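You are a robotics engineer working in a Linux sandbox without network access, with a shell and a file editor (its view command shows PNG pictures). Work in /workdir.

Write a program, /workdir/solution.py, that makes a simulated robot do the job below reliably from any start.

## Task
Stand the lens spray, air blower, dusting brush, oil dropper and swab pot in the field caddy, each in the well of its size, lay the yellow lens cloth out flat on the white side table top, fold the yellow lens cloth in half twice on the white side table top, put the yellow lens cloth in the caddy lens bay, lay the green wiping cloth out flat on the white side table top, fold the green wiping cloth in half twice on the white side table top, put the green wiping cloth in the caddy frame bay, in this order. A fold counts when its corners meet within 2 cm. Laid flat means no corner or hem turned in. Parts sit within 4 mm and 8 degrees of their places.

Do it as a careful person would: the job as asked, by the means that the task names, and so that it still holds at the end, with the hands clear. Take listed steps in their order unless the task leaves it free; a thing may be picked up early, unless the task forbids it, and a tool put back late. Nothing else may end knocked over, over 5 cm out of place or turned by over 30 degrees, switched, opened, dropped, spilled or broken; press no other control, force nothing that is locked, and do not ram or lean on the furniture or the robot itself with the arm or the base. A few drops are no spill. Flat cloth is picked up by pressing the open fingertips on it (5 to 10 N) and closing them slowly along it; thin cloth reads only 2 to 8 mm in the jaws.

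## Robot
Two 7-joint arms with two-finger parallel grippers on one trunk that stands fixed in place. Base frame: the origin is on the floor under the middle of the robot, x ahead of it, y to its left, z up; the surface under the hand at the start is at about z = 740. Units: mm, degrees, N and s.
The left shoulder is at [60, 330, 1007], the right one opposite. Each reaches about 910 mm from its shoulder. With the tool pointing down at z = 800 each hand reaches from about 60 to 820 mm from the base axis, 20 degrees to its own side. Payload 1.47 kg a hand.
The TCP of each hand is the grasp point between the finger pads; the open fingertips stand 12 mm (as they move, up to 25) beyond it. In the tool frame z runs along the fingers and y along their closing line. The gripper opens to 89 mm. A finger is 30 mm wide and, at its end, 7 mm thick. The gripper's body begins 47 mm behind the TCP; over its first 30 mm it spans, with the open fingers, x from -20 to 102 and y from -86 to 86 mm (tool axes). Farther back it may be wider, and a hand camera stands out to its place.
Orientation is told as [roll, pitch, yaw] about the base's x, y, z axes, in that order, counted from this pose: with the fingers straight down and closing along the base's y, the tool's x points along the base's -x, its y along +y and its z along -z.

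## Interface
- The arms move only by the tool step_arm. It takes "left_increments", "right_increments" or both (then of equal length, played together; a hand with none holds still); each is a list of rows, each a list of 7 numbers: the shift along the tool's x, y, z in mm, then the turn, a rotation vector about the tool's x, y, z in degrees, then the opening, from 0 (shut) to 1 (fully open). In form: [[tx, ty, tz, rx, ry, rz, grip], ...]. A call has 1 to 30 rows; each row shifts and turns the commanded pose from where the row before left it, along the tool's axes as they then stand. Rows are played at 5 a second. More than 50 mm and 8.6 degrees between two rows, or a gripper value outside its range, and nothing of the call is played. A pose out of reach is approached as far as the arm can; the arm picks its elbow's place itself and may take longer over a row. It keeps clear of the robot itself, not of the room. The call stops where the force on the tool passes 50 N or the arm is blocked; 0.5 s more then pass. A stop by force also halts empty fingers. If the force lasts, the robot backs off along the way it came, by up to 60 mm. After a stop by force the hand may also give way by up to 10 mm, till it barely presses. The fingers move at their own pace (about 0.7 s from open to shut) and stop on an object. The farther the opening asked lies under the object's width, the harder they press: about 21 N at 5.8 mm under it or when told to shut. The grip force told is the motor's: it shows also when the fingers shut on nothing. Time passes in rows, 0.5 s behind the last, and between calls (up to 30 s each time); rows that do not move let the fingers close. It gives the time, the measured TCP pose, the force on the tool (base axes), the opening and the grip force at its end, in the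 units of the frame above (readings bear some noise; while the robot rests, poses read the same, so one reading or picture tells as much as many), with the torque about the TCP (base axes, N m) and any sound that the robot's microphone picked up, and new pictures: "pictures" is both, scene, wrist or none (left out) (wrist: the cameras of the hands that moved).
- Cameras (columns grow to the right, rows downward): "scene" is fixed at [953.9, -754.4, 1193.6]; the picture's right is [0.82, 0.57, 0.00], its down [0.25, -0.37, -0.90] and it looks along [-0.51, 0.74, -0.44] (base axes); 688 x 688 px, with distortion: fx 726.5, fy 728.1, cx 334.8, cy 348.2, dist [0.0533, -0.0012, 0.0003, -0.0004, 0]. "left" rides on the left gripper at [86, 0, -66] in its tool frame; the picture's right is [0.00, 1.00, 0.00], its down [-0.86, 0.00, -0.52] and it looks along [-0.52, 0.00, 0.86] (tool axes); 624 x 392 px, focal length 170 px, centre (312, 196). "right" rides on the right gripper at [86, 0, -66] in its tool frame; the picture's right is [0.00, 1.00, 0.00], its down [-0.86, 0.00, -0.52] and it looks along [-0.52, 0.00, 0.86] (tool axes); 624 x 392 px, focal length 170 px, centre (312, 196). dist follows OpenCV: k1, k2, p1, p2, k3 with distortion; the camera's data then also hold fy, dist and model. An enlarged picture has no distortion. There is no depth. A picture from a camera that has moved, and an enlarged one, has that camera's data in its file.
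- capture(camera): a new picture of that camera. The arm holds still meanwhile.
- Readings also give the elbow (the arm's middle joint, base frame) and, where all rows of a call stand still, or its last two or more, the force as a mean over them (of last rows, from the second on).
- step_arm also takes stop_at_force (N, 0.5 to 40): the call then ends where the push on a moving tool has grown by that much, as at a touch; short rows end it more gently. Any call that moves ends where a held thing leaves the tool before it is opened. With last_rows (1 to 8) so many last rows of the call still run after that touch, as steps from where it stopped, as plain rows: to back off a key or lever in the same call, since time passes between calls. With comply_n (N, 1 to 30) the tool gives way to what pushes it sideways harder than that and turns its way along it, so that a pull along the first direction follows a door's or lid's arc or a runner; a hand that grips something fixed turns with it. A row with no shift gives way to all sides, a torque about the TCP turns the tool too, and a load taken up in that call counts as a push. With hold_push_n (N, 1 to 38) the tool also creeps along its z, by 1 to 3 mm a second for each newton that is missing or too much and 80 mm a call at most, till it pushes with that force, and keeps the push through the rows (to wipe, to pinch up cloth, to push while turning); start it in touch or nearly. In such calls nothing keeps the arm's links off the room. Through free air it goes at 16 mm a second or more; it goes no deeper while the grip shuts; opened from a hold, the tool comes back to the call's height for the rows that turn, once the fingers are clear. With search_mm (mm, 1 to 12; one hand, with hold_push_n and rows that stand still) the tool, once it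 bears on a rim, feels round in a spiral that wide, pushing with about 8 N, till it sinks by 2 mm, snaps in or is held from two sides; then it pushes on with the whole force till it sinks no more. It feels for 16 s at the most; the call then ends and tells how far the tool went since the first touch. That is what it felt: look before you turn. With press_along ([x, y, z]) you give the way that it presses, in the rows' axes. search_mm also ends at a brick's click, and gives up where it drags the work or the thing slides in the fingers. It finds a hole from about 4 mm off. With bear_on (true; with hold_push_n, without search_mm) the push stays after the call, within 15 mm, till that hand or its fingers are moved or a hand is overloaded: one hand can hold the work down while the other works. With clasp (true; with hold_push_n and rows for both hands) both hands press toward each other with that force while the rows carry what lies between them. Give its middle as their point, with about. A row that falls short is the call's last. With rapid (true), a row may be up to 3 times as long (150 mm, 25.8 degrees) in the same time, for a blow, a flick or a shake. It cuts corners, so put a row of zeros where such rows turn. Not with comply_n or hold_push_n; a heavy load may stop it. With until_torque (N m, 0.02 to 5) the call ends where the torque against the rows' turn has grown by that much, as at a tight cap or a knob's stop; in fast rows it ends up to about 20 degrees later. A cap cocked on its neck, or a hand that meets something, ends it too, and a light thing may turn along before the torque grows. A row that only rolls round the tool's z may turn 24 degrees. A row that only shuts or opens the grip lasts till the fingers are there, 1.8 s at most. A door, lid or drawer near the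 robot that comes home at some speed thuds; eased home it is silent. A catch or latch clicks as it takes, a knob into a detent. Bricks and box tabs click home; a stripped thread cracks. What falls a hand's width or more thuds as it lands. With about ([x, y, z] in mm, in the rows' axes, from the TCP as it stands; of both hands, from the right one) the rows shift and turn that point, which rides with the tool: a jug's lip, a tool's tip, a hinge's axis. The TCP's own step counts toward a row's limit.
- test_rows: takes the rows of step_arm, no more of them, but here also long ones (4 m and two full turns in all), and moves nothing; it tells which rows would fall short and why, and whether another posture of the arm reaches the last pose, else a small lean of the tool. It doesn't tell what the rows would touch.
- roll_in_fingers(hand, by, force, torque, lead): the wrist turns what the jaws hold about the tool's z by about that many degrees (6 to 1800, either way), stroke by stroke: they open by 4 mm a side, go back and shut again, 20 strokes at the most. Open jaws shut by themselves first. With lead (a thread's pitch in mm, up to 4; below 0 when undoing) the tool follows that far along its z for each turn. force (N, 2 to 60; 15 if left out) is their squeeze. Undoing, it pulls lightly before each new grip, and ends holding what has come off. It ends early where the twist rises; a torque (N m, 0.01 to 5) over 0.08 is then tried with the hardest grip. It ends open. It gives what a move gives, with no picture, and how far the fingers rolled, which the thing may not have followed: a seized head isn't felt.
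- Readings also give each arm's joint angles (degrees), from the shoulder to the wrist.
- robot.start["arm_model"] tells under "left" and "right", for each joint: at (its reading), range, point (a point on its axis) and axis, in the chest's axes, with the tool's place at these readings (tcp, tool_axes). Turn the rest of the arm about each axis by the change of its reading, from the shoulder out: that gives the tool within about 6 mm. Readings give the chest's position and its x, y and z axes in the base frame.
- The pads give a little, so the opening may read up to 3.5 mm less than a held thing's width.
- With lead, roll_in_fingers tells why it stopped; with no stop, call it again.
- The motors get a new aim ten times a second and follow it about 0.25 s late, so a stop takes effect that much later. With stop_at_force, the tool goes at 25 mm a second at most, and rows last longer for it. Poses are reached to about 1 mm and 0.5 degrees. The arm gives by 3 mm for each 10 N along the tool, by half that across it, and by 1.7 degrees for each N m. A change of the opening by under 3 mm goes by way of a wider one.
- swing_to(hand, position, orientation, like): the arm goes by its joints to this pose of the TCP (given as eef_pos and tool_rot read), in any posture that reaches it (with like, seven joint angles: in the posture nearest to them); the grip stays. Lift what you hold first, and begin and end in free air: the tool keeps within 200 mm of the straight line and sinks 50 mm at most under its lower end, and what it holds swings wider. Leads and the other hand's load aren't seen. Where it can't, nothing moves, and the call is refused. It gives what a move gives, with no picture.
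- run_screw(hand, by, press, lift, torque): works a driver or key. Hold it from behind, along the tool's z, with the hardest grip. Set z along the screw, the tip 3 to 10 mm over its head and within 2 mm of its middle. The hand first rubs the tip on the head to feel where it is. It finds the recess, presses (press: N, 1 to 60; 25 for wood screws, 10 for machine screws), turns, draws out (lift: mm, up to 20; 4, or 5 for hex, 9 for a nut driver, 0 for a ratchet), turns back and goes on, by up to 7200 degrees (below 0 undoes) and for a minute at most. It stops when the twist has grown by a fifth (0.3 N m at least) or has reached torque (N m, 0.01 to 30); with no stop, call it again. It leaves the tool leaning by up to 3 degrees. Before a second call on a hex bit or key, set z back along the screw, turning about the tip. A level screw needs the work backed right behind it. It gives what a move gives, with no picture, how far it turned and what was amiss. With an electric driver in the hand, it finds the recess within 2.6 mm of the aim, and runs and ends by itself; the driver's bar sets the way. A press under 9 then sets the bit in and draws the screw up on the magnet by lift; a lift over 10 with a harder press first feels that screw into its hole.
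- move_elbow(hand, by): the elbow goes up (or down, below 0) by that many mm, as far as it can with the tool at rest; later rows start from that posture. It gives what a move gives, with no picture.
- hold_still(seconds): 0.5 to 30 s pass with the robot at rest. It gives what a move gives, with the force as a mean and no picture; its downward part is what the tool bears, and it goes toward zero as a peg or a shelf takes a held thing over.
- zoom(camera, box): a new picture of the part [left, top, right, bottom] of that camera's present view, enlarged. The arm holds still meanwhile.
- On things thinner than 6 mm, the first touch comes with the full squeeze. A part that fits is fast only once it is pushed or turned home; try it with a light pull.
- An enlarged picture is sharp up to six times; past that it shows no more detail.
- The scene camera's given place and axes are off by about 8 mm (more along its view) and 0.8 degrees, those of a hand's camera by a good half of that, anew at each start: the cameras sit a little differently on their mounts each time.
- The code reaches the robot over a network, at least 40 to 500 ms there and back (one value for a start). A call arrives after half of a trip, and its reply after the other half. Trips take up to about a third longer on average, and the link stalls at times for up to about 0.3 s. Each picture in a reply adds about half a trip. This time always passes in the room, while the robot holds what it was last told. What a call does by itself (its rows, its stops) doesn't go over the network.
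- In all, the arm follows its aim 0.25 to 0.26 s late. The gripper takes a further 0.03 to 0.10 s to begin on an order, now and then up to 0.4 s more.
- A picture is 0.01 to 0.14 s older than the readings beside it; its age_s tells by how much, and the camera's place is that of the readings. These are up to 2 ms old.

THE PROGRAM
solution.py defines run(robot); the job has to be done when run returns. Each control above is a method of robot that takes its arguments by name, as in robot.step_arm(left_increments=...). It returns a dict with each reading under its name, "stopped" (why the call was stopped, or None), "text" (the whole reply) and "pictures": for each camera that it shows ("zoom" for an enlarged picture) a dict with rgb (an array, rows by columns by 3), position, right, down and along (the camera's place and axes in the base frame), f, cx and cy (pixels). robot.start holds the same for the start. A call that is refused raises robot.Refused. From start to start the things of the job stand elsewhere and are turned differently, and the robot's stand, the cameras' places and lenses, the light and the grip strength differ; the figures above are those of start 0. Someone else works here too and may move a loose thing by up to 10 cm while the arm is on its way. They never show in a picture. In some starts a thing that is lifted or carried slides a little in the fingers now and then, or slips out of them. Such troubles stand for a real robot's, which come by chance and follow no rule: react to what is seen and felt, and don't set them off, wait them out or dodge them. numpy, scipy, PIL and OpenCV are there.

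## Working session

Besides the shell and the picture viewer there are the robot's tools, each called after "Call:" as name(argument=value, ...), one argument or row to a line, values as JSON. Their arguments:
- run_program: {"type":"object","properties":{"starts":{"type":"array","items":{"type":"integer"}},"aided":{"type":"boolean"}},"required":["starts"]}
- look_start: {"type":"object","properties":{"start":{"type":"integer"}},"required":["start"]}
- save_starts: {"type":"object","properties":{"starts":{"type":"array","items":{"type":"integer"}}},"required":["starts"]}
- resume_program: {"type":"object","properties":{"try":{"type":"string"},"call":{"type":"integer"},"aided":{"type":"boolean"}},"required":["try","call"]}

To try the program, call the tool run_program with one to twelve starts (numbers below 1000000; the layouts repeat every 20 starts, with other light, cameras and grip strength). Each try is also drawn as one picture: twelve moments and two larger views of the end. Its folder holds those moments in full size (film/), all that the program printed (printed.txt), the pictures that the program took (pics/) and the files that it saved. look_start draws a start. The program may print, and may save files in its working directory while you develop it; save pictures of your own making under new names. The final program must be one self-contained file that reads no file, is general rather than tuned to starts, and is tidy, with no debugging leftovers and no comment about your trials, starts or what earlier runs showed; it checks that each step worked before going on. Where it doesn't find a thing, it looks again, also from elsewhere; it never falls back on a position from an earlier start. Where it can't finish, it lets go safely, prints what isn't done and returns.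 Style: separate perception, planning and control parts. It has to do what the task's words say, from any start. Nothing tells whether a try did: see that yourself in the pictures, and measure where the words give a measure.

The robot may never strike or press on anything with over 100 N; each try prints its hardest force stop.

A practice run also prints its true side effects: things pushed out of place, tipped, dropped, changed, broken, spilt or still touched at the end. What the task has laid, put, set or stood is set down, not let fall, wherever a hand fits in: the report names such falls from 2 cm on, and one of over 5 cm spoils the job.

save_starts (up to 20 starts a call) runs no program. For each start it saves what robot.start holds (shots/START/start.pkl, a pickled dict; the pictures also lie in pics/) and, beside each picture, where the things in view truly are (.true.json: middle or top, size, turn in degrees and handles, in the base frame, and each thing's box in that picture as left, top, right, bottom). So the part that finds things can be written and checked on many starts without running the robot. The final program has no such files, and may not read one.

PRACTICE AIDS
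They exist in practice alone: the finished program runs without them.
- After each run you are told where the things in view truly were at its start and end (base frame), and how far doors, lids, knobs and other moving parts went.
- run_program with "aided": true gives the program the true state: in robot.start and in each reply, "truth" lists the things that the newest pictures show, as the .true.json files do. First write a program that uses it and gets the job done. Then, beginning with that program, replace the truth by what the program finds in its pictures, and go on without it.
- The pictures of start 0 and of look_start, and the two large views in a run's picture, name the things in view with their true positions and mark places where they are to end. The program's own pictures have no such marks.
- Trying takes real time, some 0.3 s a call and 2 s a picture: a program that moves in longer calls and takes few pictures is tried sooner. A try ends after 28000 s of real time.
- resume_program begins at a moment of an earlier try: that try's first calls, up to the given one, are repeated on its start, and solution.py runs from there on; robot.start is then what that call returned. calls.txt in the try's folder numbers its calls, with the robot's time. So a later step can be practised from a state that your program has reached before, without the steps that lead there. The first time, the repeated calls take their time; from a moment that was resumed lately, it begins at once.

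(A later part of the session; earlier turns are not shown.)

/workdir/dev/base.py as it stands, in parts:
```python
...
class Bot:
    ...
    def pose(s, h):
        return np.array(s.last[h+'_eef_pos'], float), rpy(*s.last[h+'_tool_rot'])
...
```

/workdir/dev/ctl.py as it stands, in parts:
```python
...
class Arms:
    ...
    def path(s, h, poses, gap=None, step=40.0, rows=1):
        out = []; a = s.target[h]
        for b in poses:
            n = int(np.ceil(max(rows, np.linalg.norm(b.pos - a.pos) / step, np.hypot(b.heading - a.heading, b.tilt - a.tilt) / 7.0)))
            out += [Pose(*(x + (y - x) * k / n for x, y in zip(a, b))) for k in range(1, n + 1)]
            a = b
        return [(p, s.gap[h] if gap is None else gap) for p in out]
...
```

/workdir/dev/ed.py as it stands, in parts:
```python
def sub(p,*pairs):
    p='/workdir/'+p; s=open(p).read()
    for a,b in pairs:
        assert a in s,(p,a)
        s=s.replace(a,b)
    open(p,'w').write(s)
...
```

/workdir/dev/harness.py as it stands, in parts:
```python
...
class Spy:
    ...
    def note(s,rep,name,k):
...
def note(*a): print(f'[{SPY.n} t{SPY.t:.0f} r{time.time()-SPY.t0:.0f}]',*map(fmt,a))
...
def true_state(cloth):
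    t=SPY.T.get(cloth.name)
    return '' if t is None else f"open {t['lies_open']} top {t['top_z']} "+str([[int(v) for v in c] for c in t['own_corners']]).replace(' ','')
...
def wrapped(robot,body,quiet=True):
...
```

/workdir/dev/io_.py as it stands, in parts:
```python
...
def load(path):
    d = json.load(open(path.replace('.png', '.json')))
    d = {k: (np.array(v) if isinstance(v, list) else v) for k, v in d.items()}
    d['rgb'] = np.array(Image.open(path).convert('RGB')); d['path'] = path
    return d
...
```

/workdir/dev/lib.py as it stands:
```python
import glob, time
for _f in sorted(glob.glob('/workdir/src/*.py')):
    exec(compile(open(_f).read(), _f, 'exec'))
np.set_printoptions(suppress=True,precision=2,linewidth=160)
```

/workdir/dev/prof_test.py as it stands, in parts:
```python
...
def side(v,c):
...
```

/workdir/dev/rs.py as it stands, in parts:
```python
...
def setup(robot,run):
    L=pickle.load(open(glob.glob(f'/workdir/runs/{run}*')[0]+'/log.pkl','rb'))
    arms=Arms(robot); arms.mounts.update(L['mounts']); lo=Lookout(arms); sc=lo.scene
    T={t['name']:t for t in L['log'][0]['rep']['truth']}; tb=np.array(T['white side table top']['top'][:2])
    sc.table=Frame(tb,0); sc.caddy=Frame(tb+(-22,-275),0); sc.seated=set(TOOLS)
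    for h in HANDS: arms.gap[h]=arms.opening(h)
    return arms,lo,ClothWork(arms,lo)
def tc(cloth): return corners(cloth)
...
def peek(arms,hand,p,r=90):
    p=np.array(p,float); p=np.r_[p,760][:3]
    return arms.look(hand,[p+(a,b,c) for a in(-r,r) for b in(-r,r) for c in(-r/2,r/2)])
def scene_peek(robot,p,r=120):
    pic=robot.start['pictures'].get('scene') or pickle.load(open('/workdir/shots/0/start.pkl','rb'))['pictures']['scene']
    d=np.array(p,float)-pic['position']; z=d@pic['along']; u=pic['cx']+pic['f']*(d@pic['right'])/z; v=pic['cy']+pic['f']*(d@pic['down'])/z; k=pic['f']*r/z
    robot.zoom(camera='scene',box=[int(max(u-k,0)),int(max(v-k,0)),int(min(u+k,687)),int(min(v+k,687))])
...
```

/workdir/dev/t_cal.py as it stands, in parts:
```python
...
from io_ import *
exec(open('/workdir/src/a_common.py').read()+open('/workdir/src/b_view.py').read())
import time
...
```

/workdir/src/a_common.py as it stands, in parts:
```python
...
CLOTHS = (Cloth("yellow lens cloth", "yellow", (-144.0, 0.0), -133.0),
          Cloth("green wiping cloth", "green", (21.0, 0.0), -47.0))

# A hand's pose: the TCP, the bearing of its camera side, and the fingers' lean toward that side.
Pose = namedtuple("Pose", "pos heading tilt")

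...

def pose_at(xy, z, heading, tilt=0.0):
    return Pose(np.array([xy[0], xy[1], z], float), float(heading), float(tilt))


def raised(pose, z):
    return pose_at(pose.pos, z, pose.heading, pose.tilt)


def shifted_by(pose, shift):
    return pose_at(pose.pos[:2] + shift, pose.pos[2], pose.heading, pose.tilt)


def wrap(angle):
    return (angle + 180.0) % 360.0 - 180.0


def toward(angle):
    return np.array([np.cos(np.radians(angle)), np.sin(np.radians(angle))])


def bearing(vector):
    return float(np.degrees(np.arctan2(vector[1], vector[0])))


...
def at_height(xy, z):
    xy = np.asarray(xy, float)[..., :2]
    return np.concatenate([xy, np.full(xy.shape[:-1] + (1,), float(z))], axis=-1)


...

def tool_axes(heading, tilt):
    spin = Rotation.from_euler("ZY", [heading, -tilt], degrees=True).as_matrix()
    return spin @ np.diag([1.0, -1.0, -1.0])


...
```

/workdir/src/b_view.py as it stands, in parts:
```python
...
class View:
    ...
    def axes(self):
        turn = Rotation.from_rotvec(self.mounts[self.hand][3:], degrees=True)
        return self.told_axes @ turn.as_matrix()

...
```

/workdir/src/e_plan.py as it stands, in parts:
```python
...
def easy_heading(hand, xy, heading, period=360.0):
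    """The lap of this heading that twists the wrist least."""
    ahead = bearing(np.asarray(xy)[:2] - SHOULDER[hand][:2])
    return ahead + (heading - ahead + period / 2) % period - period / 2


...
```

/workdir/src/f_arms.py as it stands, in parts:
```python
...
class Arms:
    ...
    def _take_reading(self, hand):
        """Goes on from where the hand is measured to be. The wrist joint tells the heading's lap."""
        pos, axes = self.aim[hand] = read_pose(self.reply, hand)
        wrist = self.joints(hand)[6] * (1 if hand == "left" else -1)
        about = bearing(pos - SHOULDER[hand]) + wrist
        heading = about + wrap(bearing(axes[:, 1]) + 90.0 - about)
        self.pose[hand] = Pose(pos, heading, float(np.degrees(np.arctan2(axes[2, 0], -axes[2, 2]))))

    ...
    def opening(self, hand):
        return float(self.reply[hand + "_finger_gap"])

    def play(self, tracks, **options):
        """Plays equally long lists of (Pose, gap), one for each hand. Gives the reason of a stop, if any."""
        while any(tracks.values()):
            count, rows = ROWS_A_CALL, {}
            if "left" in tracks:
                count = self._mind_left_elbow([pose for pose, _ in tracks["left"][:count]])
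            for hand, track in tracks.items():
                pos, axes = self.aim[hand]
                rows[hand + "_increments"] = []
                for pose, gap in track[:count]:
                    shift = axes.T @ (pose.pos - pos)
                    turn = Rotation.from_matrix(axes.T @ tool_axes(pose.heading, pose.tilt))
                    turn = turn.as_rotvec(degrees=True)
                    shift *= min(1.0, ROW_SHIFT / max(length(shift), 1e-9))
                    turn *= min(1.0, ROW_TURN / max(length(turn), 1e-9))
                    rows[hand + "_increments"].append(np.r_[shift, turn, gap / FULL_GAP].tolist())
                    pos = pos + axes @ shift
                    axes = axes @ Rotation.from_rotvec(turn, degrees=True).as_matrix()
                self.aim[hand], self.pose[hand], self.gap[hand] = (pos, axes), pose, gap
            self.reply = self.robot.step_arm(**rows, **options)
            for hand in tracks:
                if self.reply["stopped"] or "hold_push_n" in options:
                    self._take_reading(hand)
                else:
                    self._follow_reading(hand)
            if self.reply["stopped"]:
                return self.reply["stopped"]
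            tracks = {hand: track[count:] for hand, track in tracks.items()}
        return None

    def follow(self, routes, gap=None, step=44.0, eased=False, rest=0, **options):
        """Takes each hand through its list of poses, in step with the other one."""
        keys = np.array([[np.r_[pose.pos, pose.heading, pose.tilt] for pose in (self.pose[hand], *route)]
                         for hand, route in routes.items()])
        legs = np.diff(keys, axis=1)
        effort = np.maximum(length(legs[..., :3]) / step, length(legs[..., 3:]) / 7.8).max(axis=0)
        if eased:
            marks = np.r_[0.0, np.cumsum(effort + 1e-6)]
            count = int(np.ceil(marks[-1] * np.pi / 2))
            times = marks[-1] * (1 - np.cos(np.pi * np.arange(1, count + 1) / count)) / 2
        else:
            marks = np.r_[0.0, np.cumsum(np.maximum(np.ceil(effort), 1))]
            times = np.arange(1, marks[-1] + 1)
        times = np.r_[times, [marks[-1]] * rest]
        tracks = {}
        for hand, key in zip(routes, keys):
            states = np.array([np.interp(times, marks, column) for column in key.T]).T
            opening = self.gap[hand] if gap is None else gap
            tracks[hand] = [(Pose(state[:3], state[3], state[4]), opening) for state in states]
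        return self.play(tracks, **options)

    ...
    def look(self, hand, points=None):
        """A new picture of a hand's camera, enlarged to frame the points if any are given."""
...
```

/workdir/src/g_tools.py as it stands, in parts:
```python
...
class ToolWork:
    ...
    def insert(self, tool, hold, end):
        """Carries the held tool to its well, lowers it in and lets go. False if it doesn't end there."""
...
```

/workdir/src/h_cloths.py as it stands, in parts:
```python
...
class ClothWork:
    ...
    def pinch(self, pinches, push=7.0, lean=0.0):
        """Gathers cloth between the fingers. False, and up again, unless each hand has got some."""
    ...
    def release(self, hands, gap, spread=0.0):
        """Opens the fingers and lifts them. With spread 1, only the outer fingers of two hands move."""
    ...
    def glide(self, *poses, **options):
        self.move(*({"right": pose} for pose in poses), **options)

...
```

```bash
cd /workdir; cat src/g_tools.py; cat dev/harness.py dev/rs.py; tail -60 runs/022_start100/solution.py
```

```text
# ======================================================================================
# Control: looking round, and standing the tools in their wells
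# ======================================================================================

PARK = {"left": pose_at((310, 360), 1100, 0, 10), "right": pose_at((360, -300), 1000, 0, 15)}


class Lookout:
    """Keeps the scene up to date."""

    def __init__(self, arms):
        self.arms, self.scene = arms, Scene()

    def visit(self, gap=None, pictures="wrist", **poses):
        """Takes the empty hands up and over to these poses and gives the pictures from there."""
        arms = self.arms
        arms.follow({hand: [arms.lifted(hand, HOVER_Z), pose] for hand, pose in poses.items()},
                    gap=gap, rest=3, pictures=pictures)
        views = arms.views()
        if "right" in poses:
            arms.untwist_right_arm()
        return views

    def free_hand(self, hand):
        """Parks the other hand, out of this one's way."""
        other = HANDS[hand == "left"]
        if not self.arms.reached(other, PARK[other]):
            self.visit(pictures="none", **{other: PARK[other]})

    def first_look(self):
        """Calibrates the hand cameras and finds the table, the caddy and the tools."""
        arms, scene = self.arms, self.scene
        views = arms.views()
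        side = {hand: np.sign(arms.pose[hand].heading) for hand in HANDS}
        inward = (max(arms.position("left")[0], 500), min(arms.position("left")[1], 280))
        arms.go("left", pose_at(inward, 1020, 150 * side["left"]))
        arms.lean_elbow("left", np.mean(LEFT_LEAN))
        for left, right in ((((460, 270), 980, 90 * side["left"]), ((440, -110), 960, 95 * side["right"])),
                            (((440, 280), 1000, 0, 10), ((440, -110), 980, 0)),
                            (((500, 260), 960, -60), ((480, -150), 950, -80))):
            views += self.visit(left=pose_at(*left), right=pose_at(*right))
        arms.mounts.update(calibrate_mounts(views))
        scene.table = find_table(views) or Frame((560, 0), 0)
        views += self.look_over(0)
        arms.mounts.update(calibrate_mounts(views))
        scene.table = find_table(views)
        note('mounts', arms.mounts, 'table', scene.table.origin, scene.table.angle)
        if scene.table is None:
            raise Trouble("the white side table was not found")
        self.find_caddy(views)
        self.find_tools(views)
        for cloth in CLOTHS:
            middle, radius = self.find_cloth(cloth, views)
            note(cloth.name, middle, radius, truth(cloth))
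            scene.heaps[cloth] = Block(Frame(middle, 0), np.zeros(2), radius, TABLE_Z + 30)

    def look_over(self, round_number):
        """Pictures of the whole table, from other places in each round."""
        def over(x, y, z, heading, tilt):
            shift = 45.0 * toward(130.0 * round_number) * (round_number > 0)
            x, y = self.scene.table.to_base((x, y)) + shift
            return pose_at((np.clip(x, 400, 700), min(y, 280)), z, heading + 15 * (round_number % 3), tilt)

        return (self.visit(left=over(-160, 150, 980, 0, 30), right=over(-120, -260, 950, -10, 30))
                + self.visit(left=over(-30, 130, 970, 20, 20), right=over(70, -250, 950, 20, 30)))

    def find_caddy(self, views=None):
        for round_number in range(1, 4):
            views = views or self.look_over(round_number)
            caddy = find_caddy(views)
            if caddy is not None:
                views.sort(key=lambda view: length(view.place[:2] - caddy.to_base((150, 0))))
                self.scene.caddy, quality = fit_caddy(views[:3], caddy, 8.0)
                note('caddy', self.scene.caddy.origin, self.scene.caddy.angle, quality)
                if quality > 0.25:
                    return
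            views = None
        raise Trouble("the caddy was not found")

    def check_caddy(self, hand):
        """Measures the caddy from a hand that is over its wells. False if it isn't there."""
        corners = self.scene.caddy.to_base([(60, -95), (60, 95), (230, -95), (230, 95)])
        view = self.arms.look(hand, at_height(corners, TABLE_Z + CADDY_RIM))
        caddy, quality = fit_caddy([view], self.scene.caddy, 5.0)
        note('  caddy', caddy.to_base((150, 0)) - self.scene.caddy.to_base((150, 0)), caddy.angle, quality)
        if quality > 0.18:
            self.scene.caddy = caddy
        return quality > 0.18

    def find_tools(self, views=None, round_number=1, doubted=None):
        """Finds each tool anew that isn't in its well. The doubted one may well have fallen over."""
        scene = self.scene
        views = views or self.look_over(round_number)
        for tool in TOOLS:
            if tool not in scene.seated:
                stance, like = find_standing(views, tool, scene.table)
                note(tool.name, stance and stance.foot[:2] - truth(tool), like)
                sure = like > (0.3 if tool == doubted else 0.13)
                scene.loose[tool] = stance if sure else self.search(tool, views)

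    def search(self, tool, views):
        """Looks closely at each place that shows a tool's colour. Gives its stance, or None."""
        scene = self.scene
        fits = [fit_fallen(views, tool, spot) for spot in colour_spots(views, tool, scene.table)]
        note('  search', [(stance.foot + tool_height(tool) / 2 * stance.axis, like) for stance, like in fits], truth(tool, 3))
        for stance, _ in sorted(fits, key=lambda fit: -fit[1])[:3]:
            spot = stance.foot + main_band(tool)[1] * stance.axis
            stance, like = fit_fallen(self.circle_round(spot), tool, spot)
            note('  close', stance.foot + tool_height(tool) / 2 * stance.axis, stance.axis * 100, like, truth(tool, 3), truth_tilt(tool))
            if like > 0.15:
                if stance.axis[2] > 0.98 and length(stance.foot - scene.seat(tool).foot) < 7:
                    scene.seated.add(tool)
                return standing(stance.foot, stance.foot[2]) if stance.axis[2] > 0.99 else stance
        return None

    def find_cloth(self, cloth, views=None):
        for round_number in range(1, 4):
            found = find_cloth(views or self.look_over(round_number), cloth, self.scene.table)
            if found is not None:
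                return found
            views = None
        raise Trouble(f"the {cloth.name} was not found")

    def cloth_outline(self, cloth, place):
        """Looks at a cloth from straight above, beginning where it is believed to be."""
        arms, scene, best = self.arms, self.scene, None
        for count in range(4):
            by_caddy = scene.caddy.to_local(place)[1] < CADDY_SIZE[1] / 2
            hand, other = HANDS[::-1] if by_caddy else HANDS
            pose = viewing_pose(place, 290 if by_caddy else 370, 0, 10)
            pose.pos[1] = min(pose.pos[1], scene.table.origin[1] + TABLE_SIZE[1] / 2 - 120)
            while reach_margin(hand, pose) < 10 and pose.pos[0] > 400:
                pose.pos[0] -= 20
            self.visit(None, "none", **{hand: pose, other: PARK[other]})
            frame = place + box_corners((260 if by_caddy else 360) + 80 * count)
            view = arms.look(hand, at_height(frame, TABLE_Z))
            outline, whole = find_outline(view, cloth, scene.table, TABLE_Z + 2 + CADDY_FLOOR * by_caddy)
            if outline is not None and whole and length(outline.middle - place) < 70:
                return outline
            best = outline or best
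            place = self.find_cloth(cloth)[0] if outline is None else outline.middle
        if best is None:
            raise Trouble(f"the {cloth.name} was not found")
        return best

    def circle_round(self, spot):
        """Enlarged pictures of a spot from three sides."""
        hand = "left" if spot[1] > 0 and length((spot - SHOULDER["right"])[:2]) > 720 else "right"
        ahead, views = bearing(spot - SHOULDER[hand]), []
        self.free_hand(hand)
        for turn in (180, -70, 70):
            pose = viewing_pose(spot[:2] + 85 * toward(ahead + turn), 295, ahead)
            pose.pos[1] = min(pose.pos[1], PARK["left"].pos[1])
            while reach_margin(hand, pose) < 10 and length(pose.pos[:2]) > 500:
                pose.pos[:2] -= 20 * toward(ahead)
            self.visit(FULL_GAP, "none", **{hand: pose})
            views.append(self.arms.look(hand, spot + at_height(box_corners(180), 0)))
        return views


class ToolWork:
    """Stands the tools in their wells. The left hand helps only where the right one can't reach."""

    def __init__(self, arms, lookout):
        self.arms, self.lookout, self.scene = arms, lookout, lookout.scene

    def stand_in_wells(self):
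        scene, setbacks = self.scene, 0
        while len(scene.seated) < len(TOOLS):
            loose = [tool for tool in TOOLS if tool not in scene.seated]
            astray = [tool for tool in loose if scene.loose[tool] is None or scene.loose[tool].axis[2] < 0.99]
            tool = (astray or loose)[0]
            if scene.loose[tool] is not None:
                if tool in astray:
                    self.recover(tool)
                elif self.stand_in_well(tool):
                    continue
            setbacks += 1
            if setbacks > 20:
                raise Trouble(f"the {tool.name} could not be stood in its well")
            self.lookout.find_tools(round_number=setbacks, doubted=tool)

    def stand_in_well(self, tool):
        """False if the upright tool doesn't end in its well."""
        scene, blocks = self.scene, self.scene.blocks(tool)
        hold = plan_hold("right", tool, scene.loose[tool].foot, 20, blocks)
        if hold is None:
            self.recover(tool)
            return False
        end = plan_hold("right", tool, scene.seat(tool).foot, 8, blocks, [hold.pose.tilt])
        if end is None:
            self.shift_one_of(self.neighbours(tool, scene.seat(tool).foot))
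            return False
        hold = self.hover(tool, hold)
        return hold is not None and self.take(hold) and self.insert(tool, hold, end)

    def holds(self, hold):
        return abs(self.arms.opening(hold.hand) - hold.width) < max(0.25 * hold.width, 4.5)

    def hover(self, tool, hold):
        """Measures a tool from just above it. Gives the hold set right, or None if it isn't there."""
        arms, hand, stance = self.arms, hold.hand, self.scene.stance(tool)
        self.lookout.free_hand(hand)
        arms.go(hand, arms.lifted(hand, HOVER_Z), raised(hold.pose, HOVER_Z), gap=hold.gap, rest=3)
        found, quality = fit_tool([arms.look(hand, box_round(stance, tool, 20))], tool, stance, 12.0)
        note(tool.name, hand, hold.pose, 'room', clearance(hold.pose, hold.gap, self.scene.blocks(tool)), 'hover', found.foot + tool_height(tool) / 2 * found.axis - truth(tool, 3), quality)
        if quality < 0.27:
            return None
        self.scene.loose[tool] = found
        return hold._replace(pose=hold.pose._replace(pos=hold.pose.pos + found.foot - stance.foot))

    def take(self, hold):
        """Comes down round a tool and shuts the fingers. False, and open again, if it isn't held."""
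        arms, hand, pose = self.arms, hold.hand, hold.pose
        stopped = (arms.go(hand, raised(pose, min(pose.pos[2] + 65, HOVER_Z)), step=30)
                   or arms.go(hand, pose, step=10, stop_at_force=6))
        if not stopped and arms.reached(hand, pose):
            arms.set_gaps([hand], hold.width + 3)
            arms.set_gaps([hand], 0.0)
            note('  closed', arms.opening(hand), arms.force(hand), arms.position(hand) - pose.pos)
            if self.holds(hold):
                return True
            arms.set_gaps([hand], hold.gap)
        note('  not taken', stopped, arms.position(hand) - pose.pos)
        return False

    def carry(self, tool, hold, end):
        """Takes the held tool to just above the end pose. False if it is lost."""
        arms, scene, hand = self.arms, self.scene, hold.hand
        load = in_hand(tool_skin(tool, scene.loose[tool]), arms.pose[hand])
        scene.loose[tool] = None
        scene.seated.discard(tool)
        route = low_route(arms.pose[hand], end.pose, load, scene.blocks())
        if not arms.go(hand, *route, eased=True, rest=2) and self.holds(hold):
            return True
        self.give_up_load(hand)
        return False

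    def give_up_load(self, hand):
        """Sets down on the free table whatever still hangs in the fingers."""
        arms = self.arms
        note('  lost', arms.opening(hand), arms.position(hand))
        if arms.opening(hand) > 1.5:
            spots = table_grid(self.scene.table, TABLE_Z)[20:-20:5, 20:-20:5].reshape(-1, 3)
            blocks = self.scene.blocks() + list(self.scene.heaps.values())
            free = np.min([level_gap(block, spots) for block in blocks], axis=0)
            spot = spots[(np.minimum(free, 110) - length(spots - arms.position(hand)) / 10).argmax()]
            high = arms.lifted(hand, HOVER_Z + 30)
            arms.go(hand, high, pose_at(spot, high.pos[2], high.heading, high.tilt), eased=True)
            arms.go(hand, raised(arms.pose[hand], TABLE_Z + 20), step=10, stop_at_force=3)
            arms.set_gaps([hand], 60.0, 3)
        arms.go(hand, arms.lifted(hand, HOVER_Z))

    def insert(self, tool, hold, end):
        """Carries the held tool to its well, lowers it in and lets go. False if it doesn't end there."""
        arms, scene, hand = self.arms, self.scene, hold.hand
        behind = (hold.pose.pos - arms.position(hand))[:2] @ toward(hold.pose.heading)
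        if not self.carry(tool, hold, end):
            return False
        if not self.lookout.check_caddy(hand):
            self.give_up_load(hand)
            self.lookout.find_caddy()
            return False
        foot = scene.seat(tool).foot - at_height(behind * toward(end.pose.heading), 0.0)
        if not self.feel_into_well(end._replace(pose=holding_pose(tool, foot, *end.pose[1:]))):
            self.give_up_load(hand)
            return False
        arms.set_gaps([hand], end.gap, 2)
        arms.go(hand, arms.lifted(hand, HOVER_Z), eased=True, rest=2)
        self.lookout.check_caddy(hand)
        seat = scene.seat(tool)
        _, quality = fit_tool([arms.look(hand, box_round(seat, tool, 15))], tool, seat, 2.0)
        note('  seated', quality, truth(tool, 3), truth_tilt(tool))
        if quality > 0.25:
            scene.seated.add(tool)
        return tool in scene.seated

    def feel_into_well(self, end):
        """Lowers the held tool till it stands on the well's floor, trying round about if it meets the rim."""
        arms, hand, pose = self.arms, end.hand, end.pose
        shifts = [np.zeros(2)] + [radius * toward(turn) for radius, count in ((1.4, 6), (2.8, 10), (4.4, 14))
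                                  for turn in np.arange(count) * 360 / count * (count / 2 + 1) % 360 + radius * 20]
        for shift in shifts:
            aim = pose_at(pose.pos[:2] + shift, pose.pos[2] - 3, pose.heading, pose.tilt)
            over = raised(aim, max(arms.position(hand)[2] + 3, pose.pos[2] + CADDY_RIM))
            arms.go(hand, over, raised(over, over.pos[2] - 2), aim, step=5, stop_at_force=4)
            high = arms.position(hand)[2] - pose.pos[2]
            note('  high', high, shift, arms.position(hand)[:2] - aim.pos[:2], arms.opening(hand))
            if not self.holds(end):
                return False
            if high < 17:
                return True
        return False

    def neighbours(self, tool, place):
        """The other tools near a place, the nearest first."""
        distances = {other: length((stance.foot - place)[:2]) for other in TOOLS if other != tool
                     for stance in [self.scene.stance(other)] if stance is not None}
        return [other for other in sorted(distances, key=distances.get) if distances[other] < 170]

    def recover(self, tool):
        """Brings a tool that has fallen, or is hard to get at, a step nearer to standing free."""
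        scene = self.scene
        if self.shift_one_of([tool]):
            return
        stance = scene.stance(tool)
        near = self.neighbours(tool, stance.foot + tool.balance * stance.axis)
        if near and plan_shifting(tool, scene, near):
            if self.shift_one_of([other for other in near if plan_shifting(tool, scene, [other])] + near):
                return
        rolling = plan_rolling(tool, scene)
        note('  rolling', rolling)
        if rolling is not None and stance.axis[2] < 0.99:
            self.roll(*rolling)

    def shift_one_of(self, tools):
        """Moves the first of these tools that can be taken to the free table. False if none can."""
        for tool in tools:
            plan = plan_shifting(tool, self.scene)
            note('  shift', tool.name, plan)
            if plan is not None:
                hold, end = self.hover(tool, plan[0]), plan[1]
                if hold is not None and self.take(hold) and self.carry(tool, hold, end):
                    self.set_down(end)
                    note('  set down', truth(tool, 3), truth_tilt(tool), np.round(self.arms.reply[end.hand + '_joint angles']))
                return True
        return False

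    def set_down(self, end):
        arms, hand = self.arms, end.hand
        arms.go(hand, raised(end.pose, end.pose.pos[2] - 10), step=5, stop_at_force=3)
        arms.set_gaps([hand], end.gap, 3)
        pose = arms.pose[hand]
        arms.go(hand, pose._replace(pos=pose.pos - 45 * tool_axes(*pose[1:])[:, 2]), step=20)

    def roll(self, hand, pose, way):
        arms = self.arms
        self.lookout.free_hand(hand)
        arms.go(hand, arms.lifted(hand, HOVER_Z), raised(pose, HOVER_Z), gap=0.0)
        arms.go(hand, raised(pose, pose.pos[2] + 25))
        if arms.go(hand, raised(pose, pose.pos[2] - 6), step=5, stop_at_force=2):
            arms.go(hand, shifted_by(arms.pose[hand], 40 * way), step=4, hold_push_n=3)
import lib, pickle, traceback, os
from lib import *
class Spy:
    def __init__(s,robot):
        s.r=robot; s.start=robot.start; s.Refused=robot.Refused; s.T={}; s.log=[]; s.n=0; s.t=0; s.t0=time.time(); s.note(robot.start,'start',{})
    def note(s,rep,name,k):
        for t in rep.get('truth',[]): s.T[t['name']]=t
        s.t=rep.get('t',s.t)
        pics={c:{a:b for a,b in p.items() if a!='rgb'} for c,p in rep.get('pictures',{}).items()}
        s.log.append(dict(n=s.n,name=name,args={a:b for a,b in k.items() if 'incre' not in a},rep={a:b for a,b in rep.items() if a not in('pictures','arm_model')},pics=pics))
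        if rep.get('stopped') and 'as was asked' not in rep['stopped']: print(f'  [{s.n}] STOP:',rep['stopped'][:160])
        for l in rep['text'].split('\n'):
            if name!='start' and not l.startswith(('left_','right_','chest','t:')) and 'joints allow' not in l and 'stopped in' not in l and 'times; it has' not in l and 'mean' not in l and 'so far' not in l and l.strip(): print(f'  [{s.n}] >',l[:200])
        return rep
    def __getattr__(s,n):
        def f(**k):
            rep=getattr(s.r,n)(**k); s.n+=1
            return s.note(rep,n,k)
        return f
SPY=None
def fmt(a):
    if isinstance(a,(float,np.floating)): return '%.2f'%a
    if isinstance(a,np.ndarray): return str(np.round(a,1).tolist()).replace(' ','')
    if isinstance(a,dict): return ' '.join(f'{k}:{fmt(v)}' for k,v in a.items())
    if isinstance(a,(tuple,list)): return '('+' '.join(fmt(v) for v in a)+')'
    return str(a)
def note(*a): print(f'[{SPY.n} t{SPY.t:.0f} r{time.time()-SPY.t0:.0f}]',*map(fmt,a))
def truth(thing,n=2): return np.array(SPY.T.get(thing.name,{}).get('centre',[np.nan]*3)[:n])
def truth_tilt(thing): return SPY.T.get(thing.name,{}).get('tilt')
def corners(cloth): return np.array(SPY.T.get(cloth.name,{}).get('own_corners',[[np.nan]*3]*4))
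def true_state(cloth):
    t=SPY.T.get(cloth.name)
    return '' if t is None else f"open {t['lies_open']} top {t['top_z']} "+str([[int(v) for v in c] for c in t['own_corners']]).replace(' ','')
lib.note,lib.truth,lib.truth_tilt,lib.corners,lib.true_state=note,truth,truth_tilt,corners,true_state
def wrapped(robot,body,quiet=True):
    global SPY
    SPY=Spy(robot); made=[]
    if 'arm_model' not in robot.start: robot.start['arm_model']=pickle.load(open('/workdir/shots/0/start.pkl','rb'))['arm_model']
    robot.start.setdefault('chest position',[0,0,1007.2]); init=Arms.__init__
    def hook(s,r): init(s,r); made.append(s)
    Arms.__init__=hook
    try: body(SPY)
    except Exception: traceback.print_exc(file=__import__('sys').stdout)
    pickle.dump(dict(log=SPY.log,mounts=made[0].mounts if made else None),open('log.pkl','wb'))
    note('END')
    if quiet: print(' '*2100)
from harness import *
import harness, glob
def setup(robot,run):
    L=pickle.load(open(glob.glob(f'/workdir/runs/{run}*')[0]+'/log.pkl','rb'))
    arms=Arms(robot); arms.mounts.update(L['mounts']); lo=Lookout(arms); sc=lo.scene
    T={t['name']:t for t in L['log'][0]['rep']['truth']}; tb=np.array(T['white side table top']['top'][:2])
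    sc.table=Frame(tb,0); sc.caddy=Frame(tb+(-22,-275),0); sc.seated=set(TOOLS)
    for h in HANDS: arms.gap[h]=arms.opening(h)
    return arms,lo,ClothWork(arms,lo)
def tc(cloth): return corners(cloth)
def spread(cloth,dim=2):
    C=tc(cloth)[:,:dim]; return max(length(a-b) for a in C for b in C)
def peek(arms,hand,p,r=90):
    p=np.array(p,float); p=np.r_[p,760][:3]
    return arms.look(hand,[p+(a,b,c) for a in(-r,r) for b in(-r,r) for c in(-r/2,r/2)])
def scene_peek(robot,p,r=120):
    pic=robot.start['pictures'].get('scene') or pickle.load(open('/workdir/shots/0/start.pkl','rb'))['pictures']['scene']
    d=np.array(p,float)-pic['position']; z=d@pic['along']; u=pic['cx']+pic['f']*(d@pic['right'])/z; v=pic['cy']+pic['f']*(d@pic['down'])/z; k=pic['f']*r/z
    robot.zoom(camera='scene',box=[int(max(u-k,0)),int(max(v-k,0)),int(min(u+k,687)),int(min(v+k,687))])
def bull(w,hand,tip,inward,inner=26,gap=44,push=6,both=False,head=None):
    """outer finger on the table beyond tip; inner finger on the cloth"""
    P=tip+inward*(inner-gap/2); H=easy_heading(hand,P,bearing(inward)+90,180) if head is None else head
    return w.pinch({hand:Pinch(pose_at(P,PINCH_Z,H),gap,np.zeros(2) if both else inward)},push=push)
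import sys; sys.path.insert(0,'/workdir/dev')
from harness import *
def body(robot):
    lib.ROUNDS=1; lib.LAYS=7
    arms=Arms(robot); lookout=Lookout(arms); lookout.first_look(); ToolWork(arms,lookout).stand_in_wells()
    work=ClothWork(arms,lookout)
    for cloth in CLOTHS:
        try: work.stow(cloth)
        except Trouble as e: note('TROUBLE',e)
def run(robot): wrapped(robot,body)
```

```bash
cd /workdir; for r in 007 008 009 010 011 012 013; do echo "== $r"; grep -v '^\s*$' runs/${r}_start5/solution.py | grep -n -i -E 'pinch|bull' | cut -c1-170 | head -6; done; python3 -c "
import pickle
L=pickle.load(open('runs/025_start100/log.pkl','rb'))
for e in L['log']:
    for t in e['rep'].get('truth',[]):
        if 'cloth' in t['name']: print(t); raise SystemExit
"
```

```text
== 007
== 008
7:    pinch(b,{h:pose_at([472,230],0,45)},gap=26)
12:    pinch(b,{h:pose_at(c[:2]+24*u,0,near(h,c,bearing(u)+90))})
== 009
9:    pinch(b,{h:pose_at([472,230],0,45)},gap=26)
== 010
8:    pinch2(b,{h:pose_at([472,230],0,45)},gap=26)
== 011
8:    pinch2(b,{h:pose_at([472,230],0,45)},gap=26)
== 012
7:    pinch2(b,{h:pose_at([480,226],0,45)},gap=26)
== 013
{'name': 'yellow lens cloth', 'centre': [519.0, 84.0, 745.0], 'corners': [[604.0, 95.0, 753.0], [509.0, 170.0, 741.0], [434.0, 74.0, 743.0], [543.0, -5.0, 743.0]], 'top_z': 761.0, 'own_corners': [[434.0, 74.0, 743.0], [438.0, 79.0, 741.0], [440.0, 64.0, 741.0], [443.0, 52.0, 744.0]], 'lies_open': 0.28}
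```

```bash
cd /workdir; cat runs/023_start100/solution.py; cut -c1-200 runs/023_start100/printed.txt | grep -v '^\s*$'; cat runs/024_start100/solution.py;  cut -c1-200 runs/024_start100/printed.txt | grep -v '^\s*$'
```

```text
import sys; sys.path.insert(0,'/workdir/dev')
from rs import *
def body(robot):
    arms,lo,w=setup(robot,'022_start100'); c=CLOTHS[0]; w.place=np.array([520,76.]); o=w.look(c)
    C=tc(c)[:,:2]; u=unit(o.middle-C.mean(0)); tip=C.mean(0)
    ok=bull(w,'right',tip,u,inner=34,gap=56); peek(arms,'right',tip); scene_peek(robot,[*tip,770]); note(true_state(c))
    p=arms.pose['right']; w.glide(pose_at(p.pos[:2]+30*u,840,p.heading),pose_at(p.pos[:2]+100*u,950,p.heading),rest=2)
    scene_peek(robot,arms.position('right')-(0,0,90),150); note(arms.opening('right'),true_state(c))
def run(robot): wrapped(robot,body)
[2 t275 r2] SEEN yellow 17115 [135.4,136.3] [14.4,3.8,5.5,11.4] open 0.28 top 761.0 [[434,74,743],[438,79,741],[440,64,741],[443,52,744]]
[7 t289 r24]   pinched ((2.70 [473.3,74.7,767.2]))
[9 t289 r26] open 0.26 top 762.0 [[471,84,749],[469,86,741],[451,68,741],[475,61,744]]
[11 t292 r38] 2.70 open 0.17 top 941.0 [[569,101,927],[565,103,918],[489,53,745],[574,78,922]]
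[11 t292 r38] END
import sys; sys.path.insert(0,'/workdir/dev')
from rs import *
def body(robot):
    arms,lo,w=setup(robot,'022_start100'); c=CLOTHS[0]; w.place=np.array([520,76.]); o=w.look(c)
    C=tc(c)[:,:2]; u=unit(o.middle-C.mean(0)); tip=C.mean(0); P=tip+14*u
    w.pinch({'right':Pinch(pose_at(P,PINCH_Z+6,bearing(u)),86.,np.zeros(2))},push=7); peek(arms,'right',tip); scene_peek(robot,[*tip,770]); note(true_state(c))
    p=arms.pose['right']; w.glide(pose_at(p.pos[:2]+30*u,840,p.heading),pose_at(p.pos[:2]+100*u,950,p.heading),rest=2)
    scene_peek(robot,arms.position('right')-(0,0,90),150); note(arms.opening('right'),true_state(c))
def run(robot): wrapped(robot,body)
[2 t275 r2] SEEN yellow 17049 [135.0,136.4] [14.8,3.2,6.0,10.3] open 0.28 top 761.0 [[434,74,743],[438,79,741],[440,64,741],[443,52,744]]
[7 t289 r28]   pinched ((4.40 [455.1,71.8,766.1]))
[9 t289 r39] open 0.21 top 773.0 [[437,70,765],[447,71,760],[449,70,740],[446,69,756]]
[11 t292 r53] 4.40 open 0.14 top 948.0 [[536,87,942],[545,88,937],[547,87,916],[545,86,933]]
[11 t292 r53] END
```

```bash
cd /workdir; for r in 013 014 015 016; do echo "== $r"; grep -v '^\s*$' runs/${r}_start5/solution.py | cut -c1-220 | tail -n +3 | head -14; grep -v '^\s*$' runs/${r}_start5/printed.txt | cut -c1-170 | head -12; done
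```

```text
== 013
def run(robot):
    b = mk(robot)
    s=see(b,Y,[440,76],'flat')
    fold1(b,Y,s)
    s=see(b,Y,[400,76],'fold1')
    fold2(b,Y,s)
    s=see(b,Y,[400,40],'fold2')
   > taken
flat t 219.4 real 7 open 0.97 top 750.0 [[575, -44, 741], [325, -43, 741], [327, 205, 745], [575, 198, 741]]
   area 59344 box [247. 248.] hull [[329, -40], [331, 200], [570, 191], [570, -43], [470, -48]]
closed | l [560.2, 158.9, 765.7] F [-1.1, 1.2, 7.8] gap 1.3 gf 26.2 | r [566.2, -5.9, 766.0] F [-0.8, -0.8, 7.3] gap 2.2 gf 28.0
over | l [349.1, 162.7, 771.2] F [0.3, 0.0, 1.4] gap 1.3 gf 26.9 | r [356.9, -4.4, 770.7] F [0.6, 0.2, 0.7] gap 2.2 gf 27.7
over t 229.0 real 54 open 0.43 top 759.0 [[369, -17, 744], [303, -34, 743], [339, 215, 746], [363, 182, 748]]
fold1 t 234.0 real 79 open 0.44 top 759.0 [[369, -29, 747], [302, -34, 742], [339, 215, 745], [366, 194, 746]]
   area 26265 box [253. 111.] hull [[306, -33], [340, 209], [443, 197], [425, 46], [397, -50]]
closed | l [393.4, 191.7, 766.5] F [0.2, -0.4, 7.2] gap 2.2 gf 28.0
over | l [356.3, -14.6, 774.6] F [-0.5, 1.2, 0.9] gap 2.2 gf 28.4
over t 245.1 real 138 open 0.24 top 770.0 [[370, -35, 743], [301, -33, 741], [287, 88, 741], [345, -11, 749]]
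fold2 t 251.5 real 166 open 0.24 top 776.0 [[373, -36, 745], [302, -32, 741], [285, 70, 741], [337, -17, 765]]
== 014
def run(robot):
    b = mk(robot)
    s=see(b,Y,[440,76],'flat')
    drape1(b,Y,s)
    s=see(b,Y,[440,76],'fold1'); print(spread(b,Y))
    drape2(b,Y,s)
    s=see(b,Y,[440,76],'fold2'); print(spread(b,Y))
   > taken
flat t 219.4 real 6 open 0.97 top 750.0 [[575, -44, 741], [325, -43, 741], [327, 205, 745], [575, 198, 741]]
   area 59314 box [247. 248.] hull [[329, 198], [568, 193], [575, 160], [570, -43], [330, -41]]
closed | l [451.9, 184.6, 765.9] F [-1.2, -1.5, 7.2] gap 1.9 gf 28.0 | r [451.3, -31.0, 765.8] F [-0.5, -0.8, 7.1] gap 1.6 gf 27.5
hang t 240.7 real 101 open 0.08 top 885.0 [[338, -45, 757], [337, -42, 757], [332, 207, 762], [334, 199, 762]]
 | l [341.2, 188.4, 897.2] F [0.2, -0.5, 0.4] gap 1.9 gf 27.4 | r [337.6, -34.1, 896.3] F [0.0, 0.4, 0.1] gap 1.6 gf 28.3
fold1 t 251.3 real 158 open 0.5 top 753.0 [[381, -46, 741], [380, -41, 741], [390, 204, 753], [391, 201, 750]]
   area 30311 box [253. 124.] hull [[383, -45], [389, 200], [507, 198], [501, -53]]
[5, 250, 247, 245, 242, 3]
closed | r [492.5, 76.2, 766.3] F [-0.2, 1.0, 7.9] gap 2.8 gf 27.8
hang t 264.9 real 226 open 0.1 top 946.0 [[475, 190, 771], [469, 189, 772], [476, 215, 772], [478, 213, 773]]
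 | r [452.2, 202.4, 943.6] F [0.0, 0.4, 0.2] gap 2.8 gf 28.0
== 015
def run(robot):
    b = mk(robot); h='right'
    s=see(b,Y,[440,76],'flat')
    drape1(b,Y,s)
    s=see(b,Y,[440,76],'fold1'); print(spread(b,Y))
    drape2(b,Y,s)
    s=see(b,Y,[440,76],'fold2'); print(spread(b,Y))
    b.go('left',pose_at([400,330],1000,0,10))
    a,u=apex(b,Y,s); H=near(h,a,bearing(-u)); P=s.spot(a,H+90,30,8); print(a,u,H,P)
    pinch2(b,{h:pose_at(P,0,H)},gap=30,push=8)
    b.go(h,pose_at(P+u*20,850,H),pose_at(P+u*20,920,H),eased=True,rest=2); st(b,Y,'hang b'); zoom_at(b,[*P+u*50,850],130)
    b.go(h,pose_at(P+u*120,900,H),pose_at(P+u*70,870,H),pose_at(P,772,H),eased=True); release2(b,[h],30)
    s=see(b,Y,[440,76],'back'); print(spread(b,Y))
    b.go('left',pose_at([400,330],1000,0,10))
   > taken
flat t 219.4 real 5 open 0.97 top 750.0 [[575, -44, 741], [325, -43, 741], [327, 205, 745], [575, 198, 741]]
   area 59314 box [247. 248.] hull [[329, 198], [568, 193], [575, 160], [570, -43], [330, -41]]
closed | l [451.9, 184.6, 765.9] F [-1.2, -1.5, 7.2] gap 1.9 gf 28.0 | r [451.3, -31.0, 765.8] F [-0.5, -0.8, 7.1] gap 1.6 gf 27.5
hang t 240.7 real 82 open 0.08 top 885.0 [[338, -45, 757], [337, -42, 757], [332, 207, 762], [334, 199, 762]]
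 | l [341.2, 188.4, 897.2] F [0.2, -0.5, 0.4] gap 1.9 gf 27.4 | r [337.6, -34.1, 896.3] F [0.0, 0.4, 0.1] gap 1.6 gf 28.3
fold1 t 251.3 real 140 open 0.5 top 753.0 [[381, -46, 741], [380, -41, 741], [390, 204, 753], [391, 201, 750]]
   area 30311 box [253. 124.] hull [[383, -45], [389, 200], [507, 198], [501, -53]]
[5, 250, 247, 245, 242, 3]
closed | r [492.5, 76.2, 766.3] F [-0.2, 1.0, 7.9] gap 2.8 gf 27.8
hang t 266.5 real 226 open 0.1 top 934.0 [[304, 99, 758], [306, 93, 761], [279, 98, 760], [281, 102, 761]]
 | r [294.5, 74.3, 930.9] F [0.1, -0.5, -0.5] gap 2.5 gf 27.6
== 016
def run(robot):
    b = mk(robot); h='right'
    s=see(b,Y,[440,76],'fold2'); print(spread(b,Y))
    carry(b,Y,s,np.array([559,-177.]),pat=True)
   > taken
fold2 t 284.3 real 6 open 0.27 top 767.0 [[374, 75, 742], [382, 74, 741], [374, 66, 754], [372, 76, 752]]
   area 16059 box [132. 129.] hull [[374, 65], [433, 163], [447, 171], [538, 101], [478, 0]]
[8, 9, 2, 11, 10, 10]
[538. 101.] [-0.98 -0.2 ] -78.4470686113911 [531.14  99.6 ]
on | r [532.8, 99.7, 769.9] F [-0.1, 0.5, 0.1] gap 45.9 gf 0.1
closed | r [512.3, 95.2, 770.7] F [-0.4, 0.0, 0.2] gap 2.2 gf 27.5
hang a t 297.6 real 81 open 0.1 top 939.0 [[457, -65, 762], [454, -73, 766], [454, -42, 775], [447, -44, 771]]
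 | r [448.0, -57.6, 944.9] F [-0.7, 0.7, 0.0] gap 2.2 gf 27.2
bay t 303.9 real 131 open 0.26 top 765.0 [[504, -108, 747], [500, -113, 746], [521, -105, 757], [517, -105, 761]]
[6, 17, 13, 22, 18, 4]
   stop: stopped in row 2 (right hand): the force on the tool changed by as much as was asked; the commanded pose now lies on the
```

```bash
cd /workdir; cat dev/ed.py dev/lib.py | head -40; grep -n "tool_axes(" src/*.py | cut -c1-150 | wc -l; python3 - <<'E'
import sys; sys.path.insert(0,'dev')
from ed import *
import inspect; print(inspect.signature(sub), inspect.signature(cut))
E
grep -n -E "STEP|SEEN" runs/022_start100/printed.txt | cut -c1-200
```

```text
def sub(p,*pairs):
    p='/workdir/'+p; s=open(p).read()
    for a,b in pairs:
        assert a in s,(p,a)
        s=s.replace(a,b)
    open(p,'w').write(s)
def cut(p,start,end,new):
    p='/workdir/'+p; s=open(p).read(); a=s.index(start); b=s.index(end,a+1) if end else len(s)
    open(p,'w').write(s[:a]+new+s[b:])
import glob, time
for _f in sorted(glob.glob('/workdir/src/*.py')):
    exec(compile(open(_f).read(), _f, 'exec'))
np.set_printoptions(suppress=True,precision=2,linewidth=160)
9
(p, *pairs) (p, start, end, new)
46:[80 t153 r193] SEEN yellow 16404 [111.5,216.7] [32.1,58.0,9.0,14.8] open 0.27 top 782.0 [[390,346,741],[441,320,741],[547,216,741],[405,313,760]]
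54:[96 t186 r248] SEEN yellow 20212 [110.2,261.9] [32.8,18.8,12.3,38.0] open 0.33 top 774.0 [[373,226,753],[368,85,741],[384,12,749],[399,243,755]]
60:[108 t211 r296] SEEN yellow 59798 [248.1,249.1] [3.4,8.8,4.3,7.5] open 0.93 top 752.0 [[598,200,742],[586,-42,744],[342,-41,741],[351,205,741]]
64:[119 t240 r348] SEEN yellow 31135 [126.9,255.2] [8.9,3.6,3.9,1.2] open 0.49 top 753.0 [[434,194,741],[448,-48,741],[439,-55,742],[431,194,741]]
65:[119 t240 r348] STEP halve True True
70:[132 t274 r405] SEEN yellow 17057 [135.1,136.5] [15.6,3.3,12.0,12.0] open 0.28 top 761.0 [[434,74,743],[438,79,741],[440,64,741],[443,52,744]]
71:[132 t274 r405] STEP quarter True True
76:[143 t302 r466] SEEN yellow 18213 [143.3,147.0] [16.5,19.1,3.7,24.4] open 0.27 top 783.0 [[524,-148,776],[525,-153,773],[511,-128,745],[502,-121,749]]
77:[143 t302 r466] STEP put_in_bay True False
81:[147 t307 r470] SEEN green 16455 [139.7,158.5] [13.6,27.1,40.3,35.2] open 0.26 top 789.0 [[648,371,741],[671,303,742],[655,305,780],[521,347,741]]
85:[157 t330 r528] SEEN green 30766 [209.5,222.2] [21.6,86.2,10.4,46.1] open 0.48 top 773.0 [[514,112,742],[457,151,741],[433,40,744],[610,-8,751]]
91:[169 t356 r573] SEEN green 58892 [251.2,253.7] [39.4,3.2,15.0,16.4] open 0.92 top 755.0 [[551,-85,741],[577,155,741],[344,195,741],[365,5,742]]
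97:[178 t374 r592] SEEN green 58398 [252.4,253.6] [39.6,1.3,20.4,16.6] open 0.91 top 759.0 [[559,-80,742],[570,159,741],[359,206,741],[366,6,742]]
103:[190 t400 r629] SEEN green 61668 [253.8,254.3] [2.6,10.2,18.1,5.0] open 0.95 top 764.0 [[664,-45,742],[658,182,741],[418,206,741],[421,-44,764]]
108:[201 t422 r663] SEEN green 61371 [251.7,254.2] [14.0,4.5,14.2,6.5] open 0.95 top 753.0 [[584,-63,743],[582,175,741],[342,195,741],[340,-45,741]]
116:[217 t456 r752] SEEN green 24590 [111.0,336.0] [56.6,60.5,9.8,21.9] open 0.4 top 764.0 [[653,247,741],[427,238,746],[320,209,741],[510,215,741]]
132:[226 t476 r765] SEEN green 24723 [113.8,335.6] [56.6,64.5,8.9,22.6] open 0.4 top 764.0 [[653,247,741],[427,238,746],[320,209,741],[510,215,741]]
```

```bash
cd /workdir; python3 - <<'E'
import sys; sys.path.insert(0,'dev')
from ed import *
sub('src/a_common.py',
('''# A hand's pose: the TCP, the bearing of its camera side, and the fingers' lean toward that side.
Pose = namedtuple("Pose", "pos heading tilt")''','''# A hand's pose: the TCP, the bearing of its camera side, the fingers' lean toward that side, and
# their lean to the left of it.
Pose = namedtuple("Pose", "pos heading tilt roll", defaults=(0.0,))'''),
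('''def pose_at(xy, z, heading, tilt=0.0):
    return Pose(np.array([xy[0], xy[1], z], float), float(heading), float(tilt))''','''def pose_at(xy, z, *angles):
    return Pose(at_height(xy, z), *(float(angle) for angle in (*angles, 0, 0)[:3]))'''),
('return pose_at(pose.pos, z, pose.heading, pose.tilt)','return pose_at(pose.pos, z, *pose[1:])'),
('return pose_at(pose.pos[:2] + shift, pose.pos[2], pose.heading, pose.tilt)','return pose_at(pose.pos[:2] + shift, pose.pos[2], *pose[1:])'),
('''def tool_axes(heading, tilt):
    spin = Rotation.from_euler("ZY", [heading, -tilt], degrees=True).as_matrix()
    return spin @ np.diag([1.0, -1.0, -1.0])''','''def tool_axes(heading, tilt, roll=0.0):
    return Rotation.from_euler("ZYX", [heading, -tilt, 180.0 + roll], degrees=True).as_matrix()'''))
sub('src/e_plan.py',('tool_axes(pose.heading, pose.tilt)','tool_axes(*pose[1:])'))
sub('src/f_arms.py',('tool_axes(pose.heading, pose.tilt)','tool_axes(*pose[1:])'),
('''        heading = about + wrap(bearing(axes[:, 1]) + 90.0 - about)
        self.pose[hand] = Pose(pos, heading, float(np.degrees(np.arctan2(axes[2, 0], -axes[2, 2]))))''',
'''        heading, dip, roll = Rotation.from_matrix(axes).as_euler("ZYX", degrees=True)
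        self.pose[hand] = Pose(pos, about + wrap(heading - about), -dip, wrap(roll - 180.0))'''),
('np.r_[pose.pos, pose.heading, pose.tilt] for pose','np.hstack(pose) for pose'),
('Pose(state[:3], state[3], state[4])','Pose(state[:3], *state[3:])'))
E
cat >> dev/rs.py <<'E'
def sweep(w,hand,edge,inward,inner=26,gap=44,push=6,roll=0.,tilt=0.,head=None,anchor=1.):
    """outer finger beyond the edge, lower by roll"""
    H=easy_heading(hand,edge,bearing(inward)+90,180) if head is None else head
    sgn=np.sign(toward(H-90)@-inward)   # +y finger is the outer one
    P=edge+inward*(inner-gap/2)-inward*22*np.sin(np.radians(roll))-toward(H)*22*np.sin(np.radians(tilt))
    return w.pinch({hand:Pinch(pose_at(P,PINCH_Z,H,tilt,sgn*roll),gap,anchor*inward)},push=push)
E
cat > solution.py <<'E'
import sys; sys.path.insert(0,'/workdir/dev')
from rs import *
def body(robot):
    arms,lo,w=setup(robot,'022_start100'); c=CLOTHS[0]; w.place=np.array([500,72.]); o=w.look(c)
    C=tc(c)[:,:2]
    for idx,sg,roll in (((1,2),1,0.),((0,3),-1,3.)):
        u=np.array([0,sg*1.]); tip=C[list(idx)].mean(0); e=tip+(13,0)
        ok=sweep(w,'right',e,u,inner=26,gap=42,roll=roll); peek(arms,'right',tip,50); note(true_state(c))
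        p=arms.pose['right']; w.glide(pose_at(p.pos[:2]+15*u,830,*p[1:]),rest=2); scene_peek(robot,[*tip,780],80); note('lifted',arms.opening('right'),true_state(c))
        w.glide(pose_at(p.pos[:2]-15*u,770,*p[1:])); w.release(['right'],26)
    o=w.look(c)
def run(robot): wrapped(robot,body)
E
```

```text
(no output)
```

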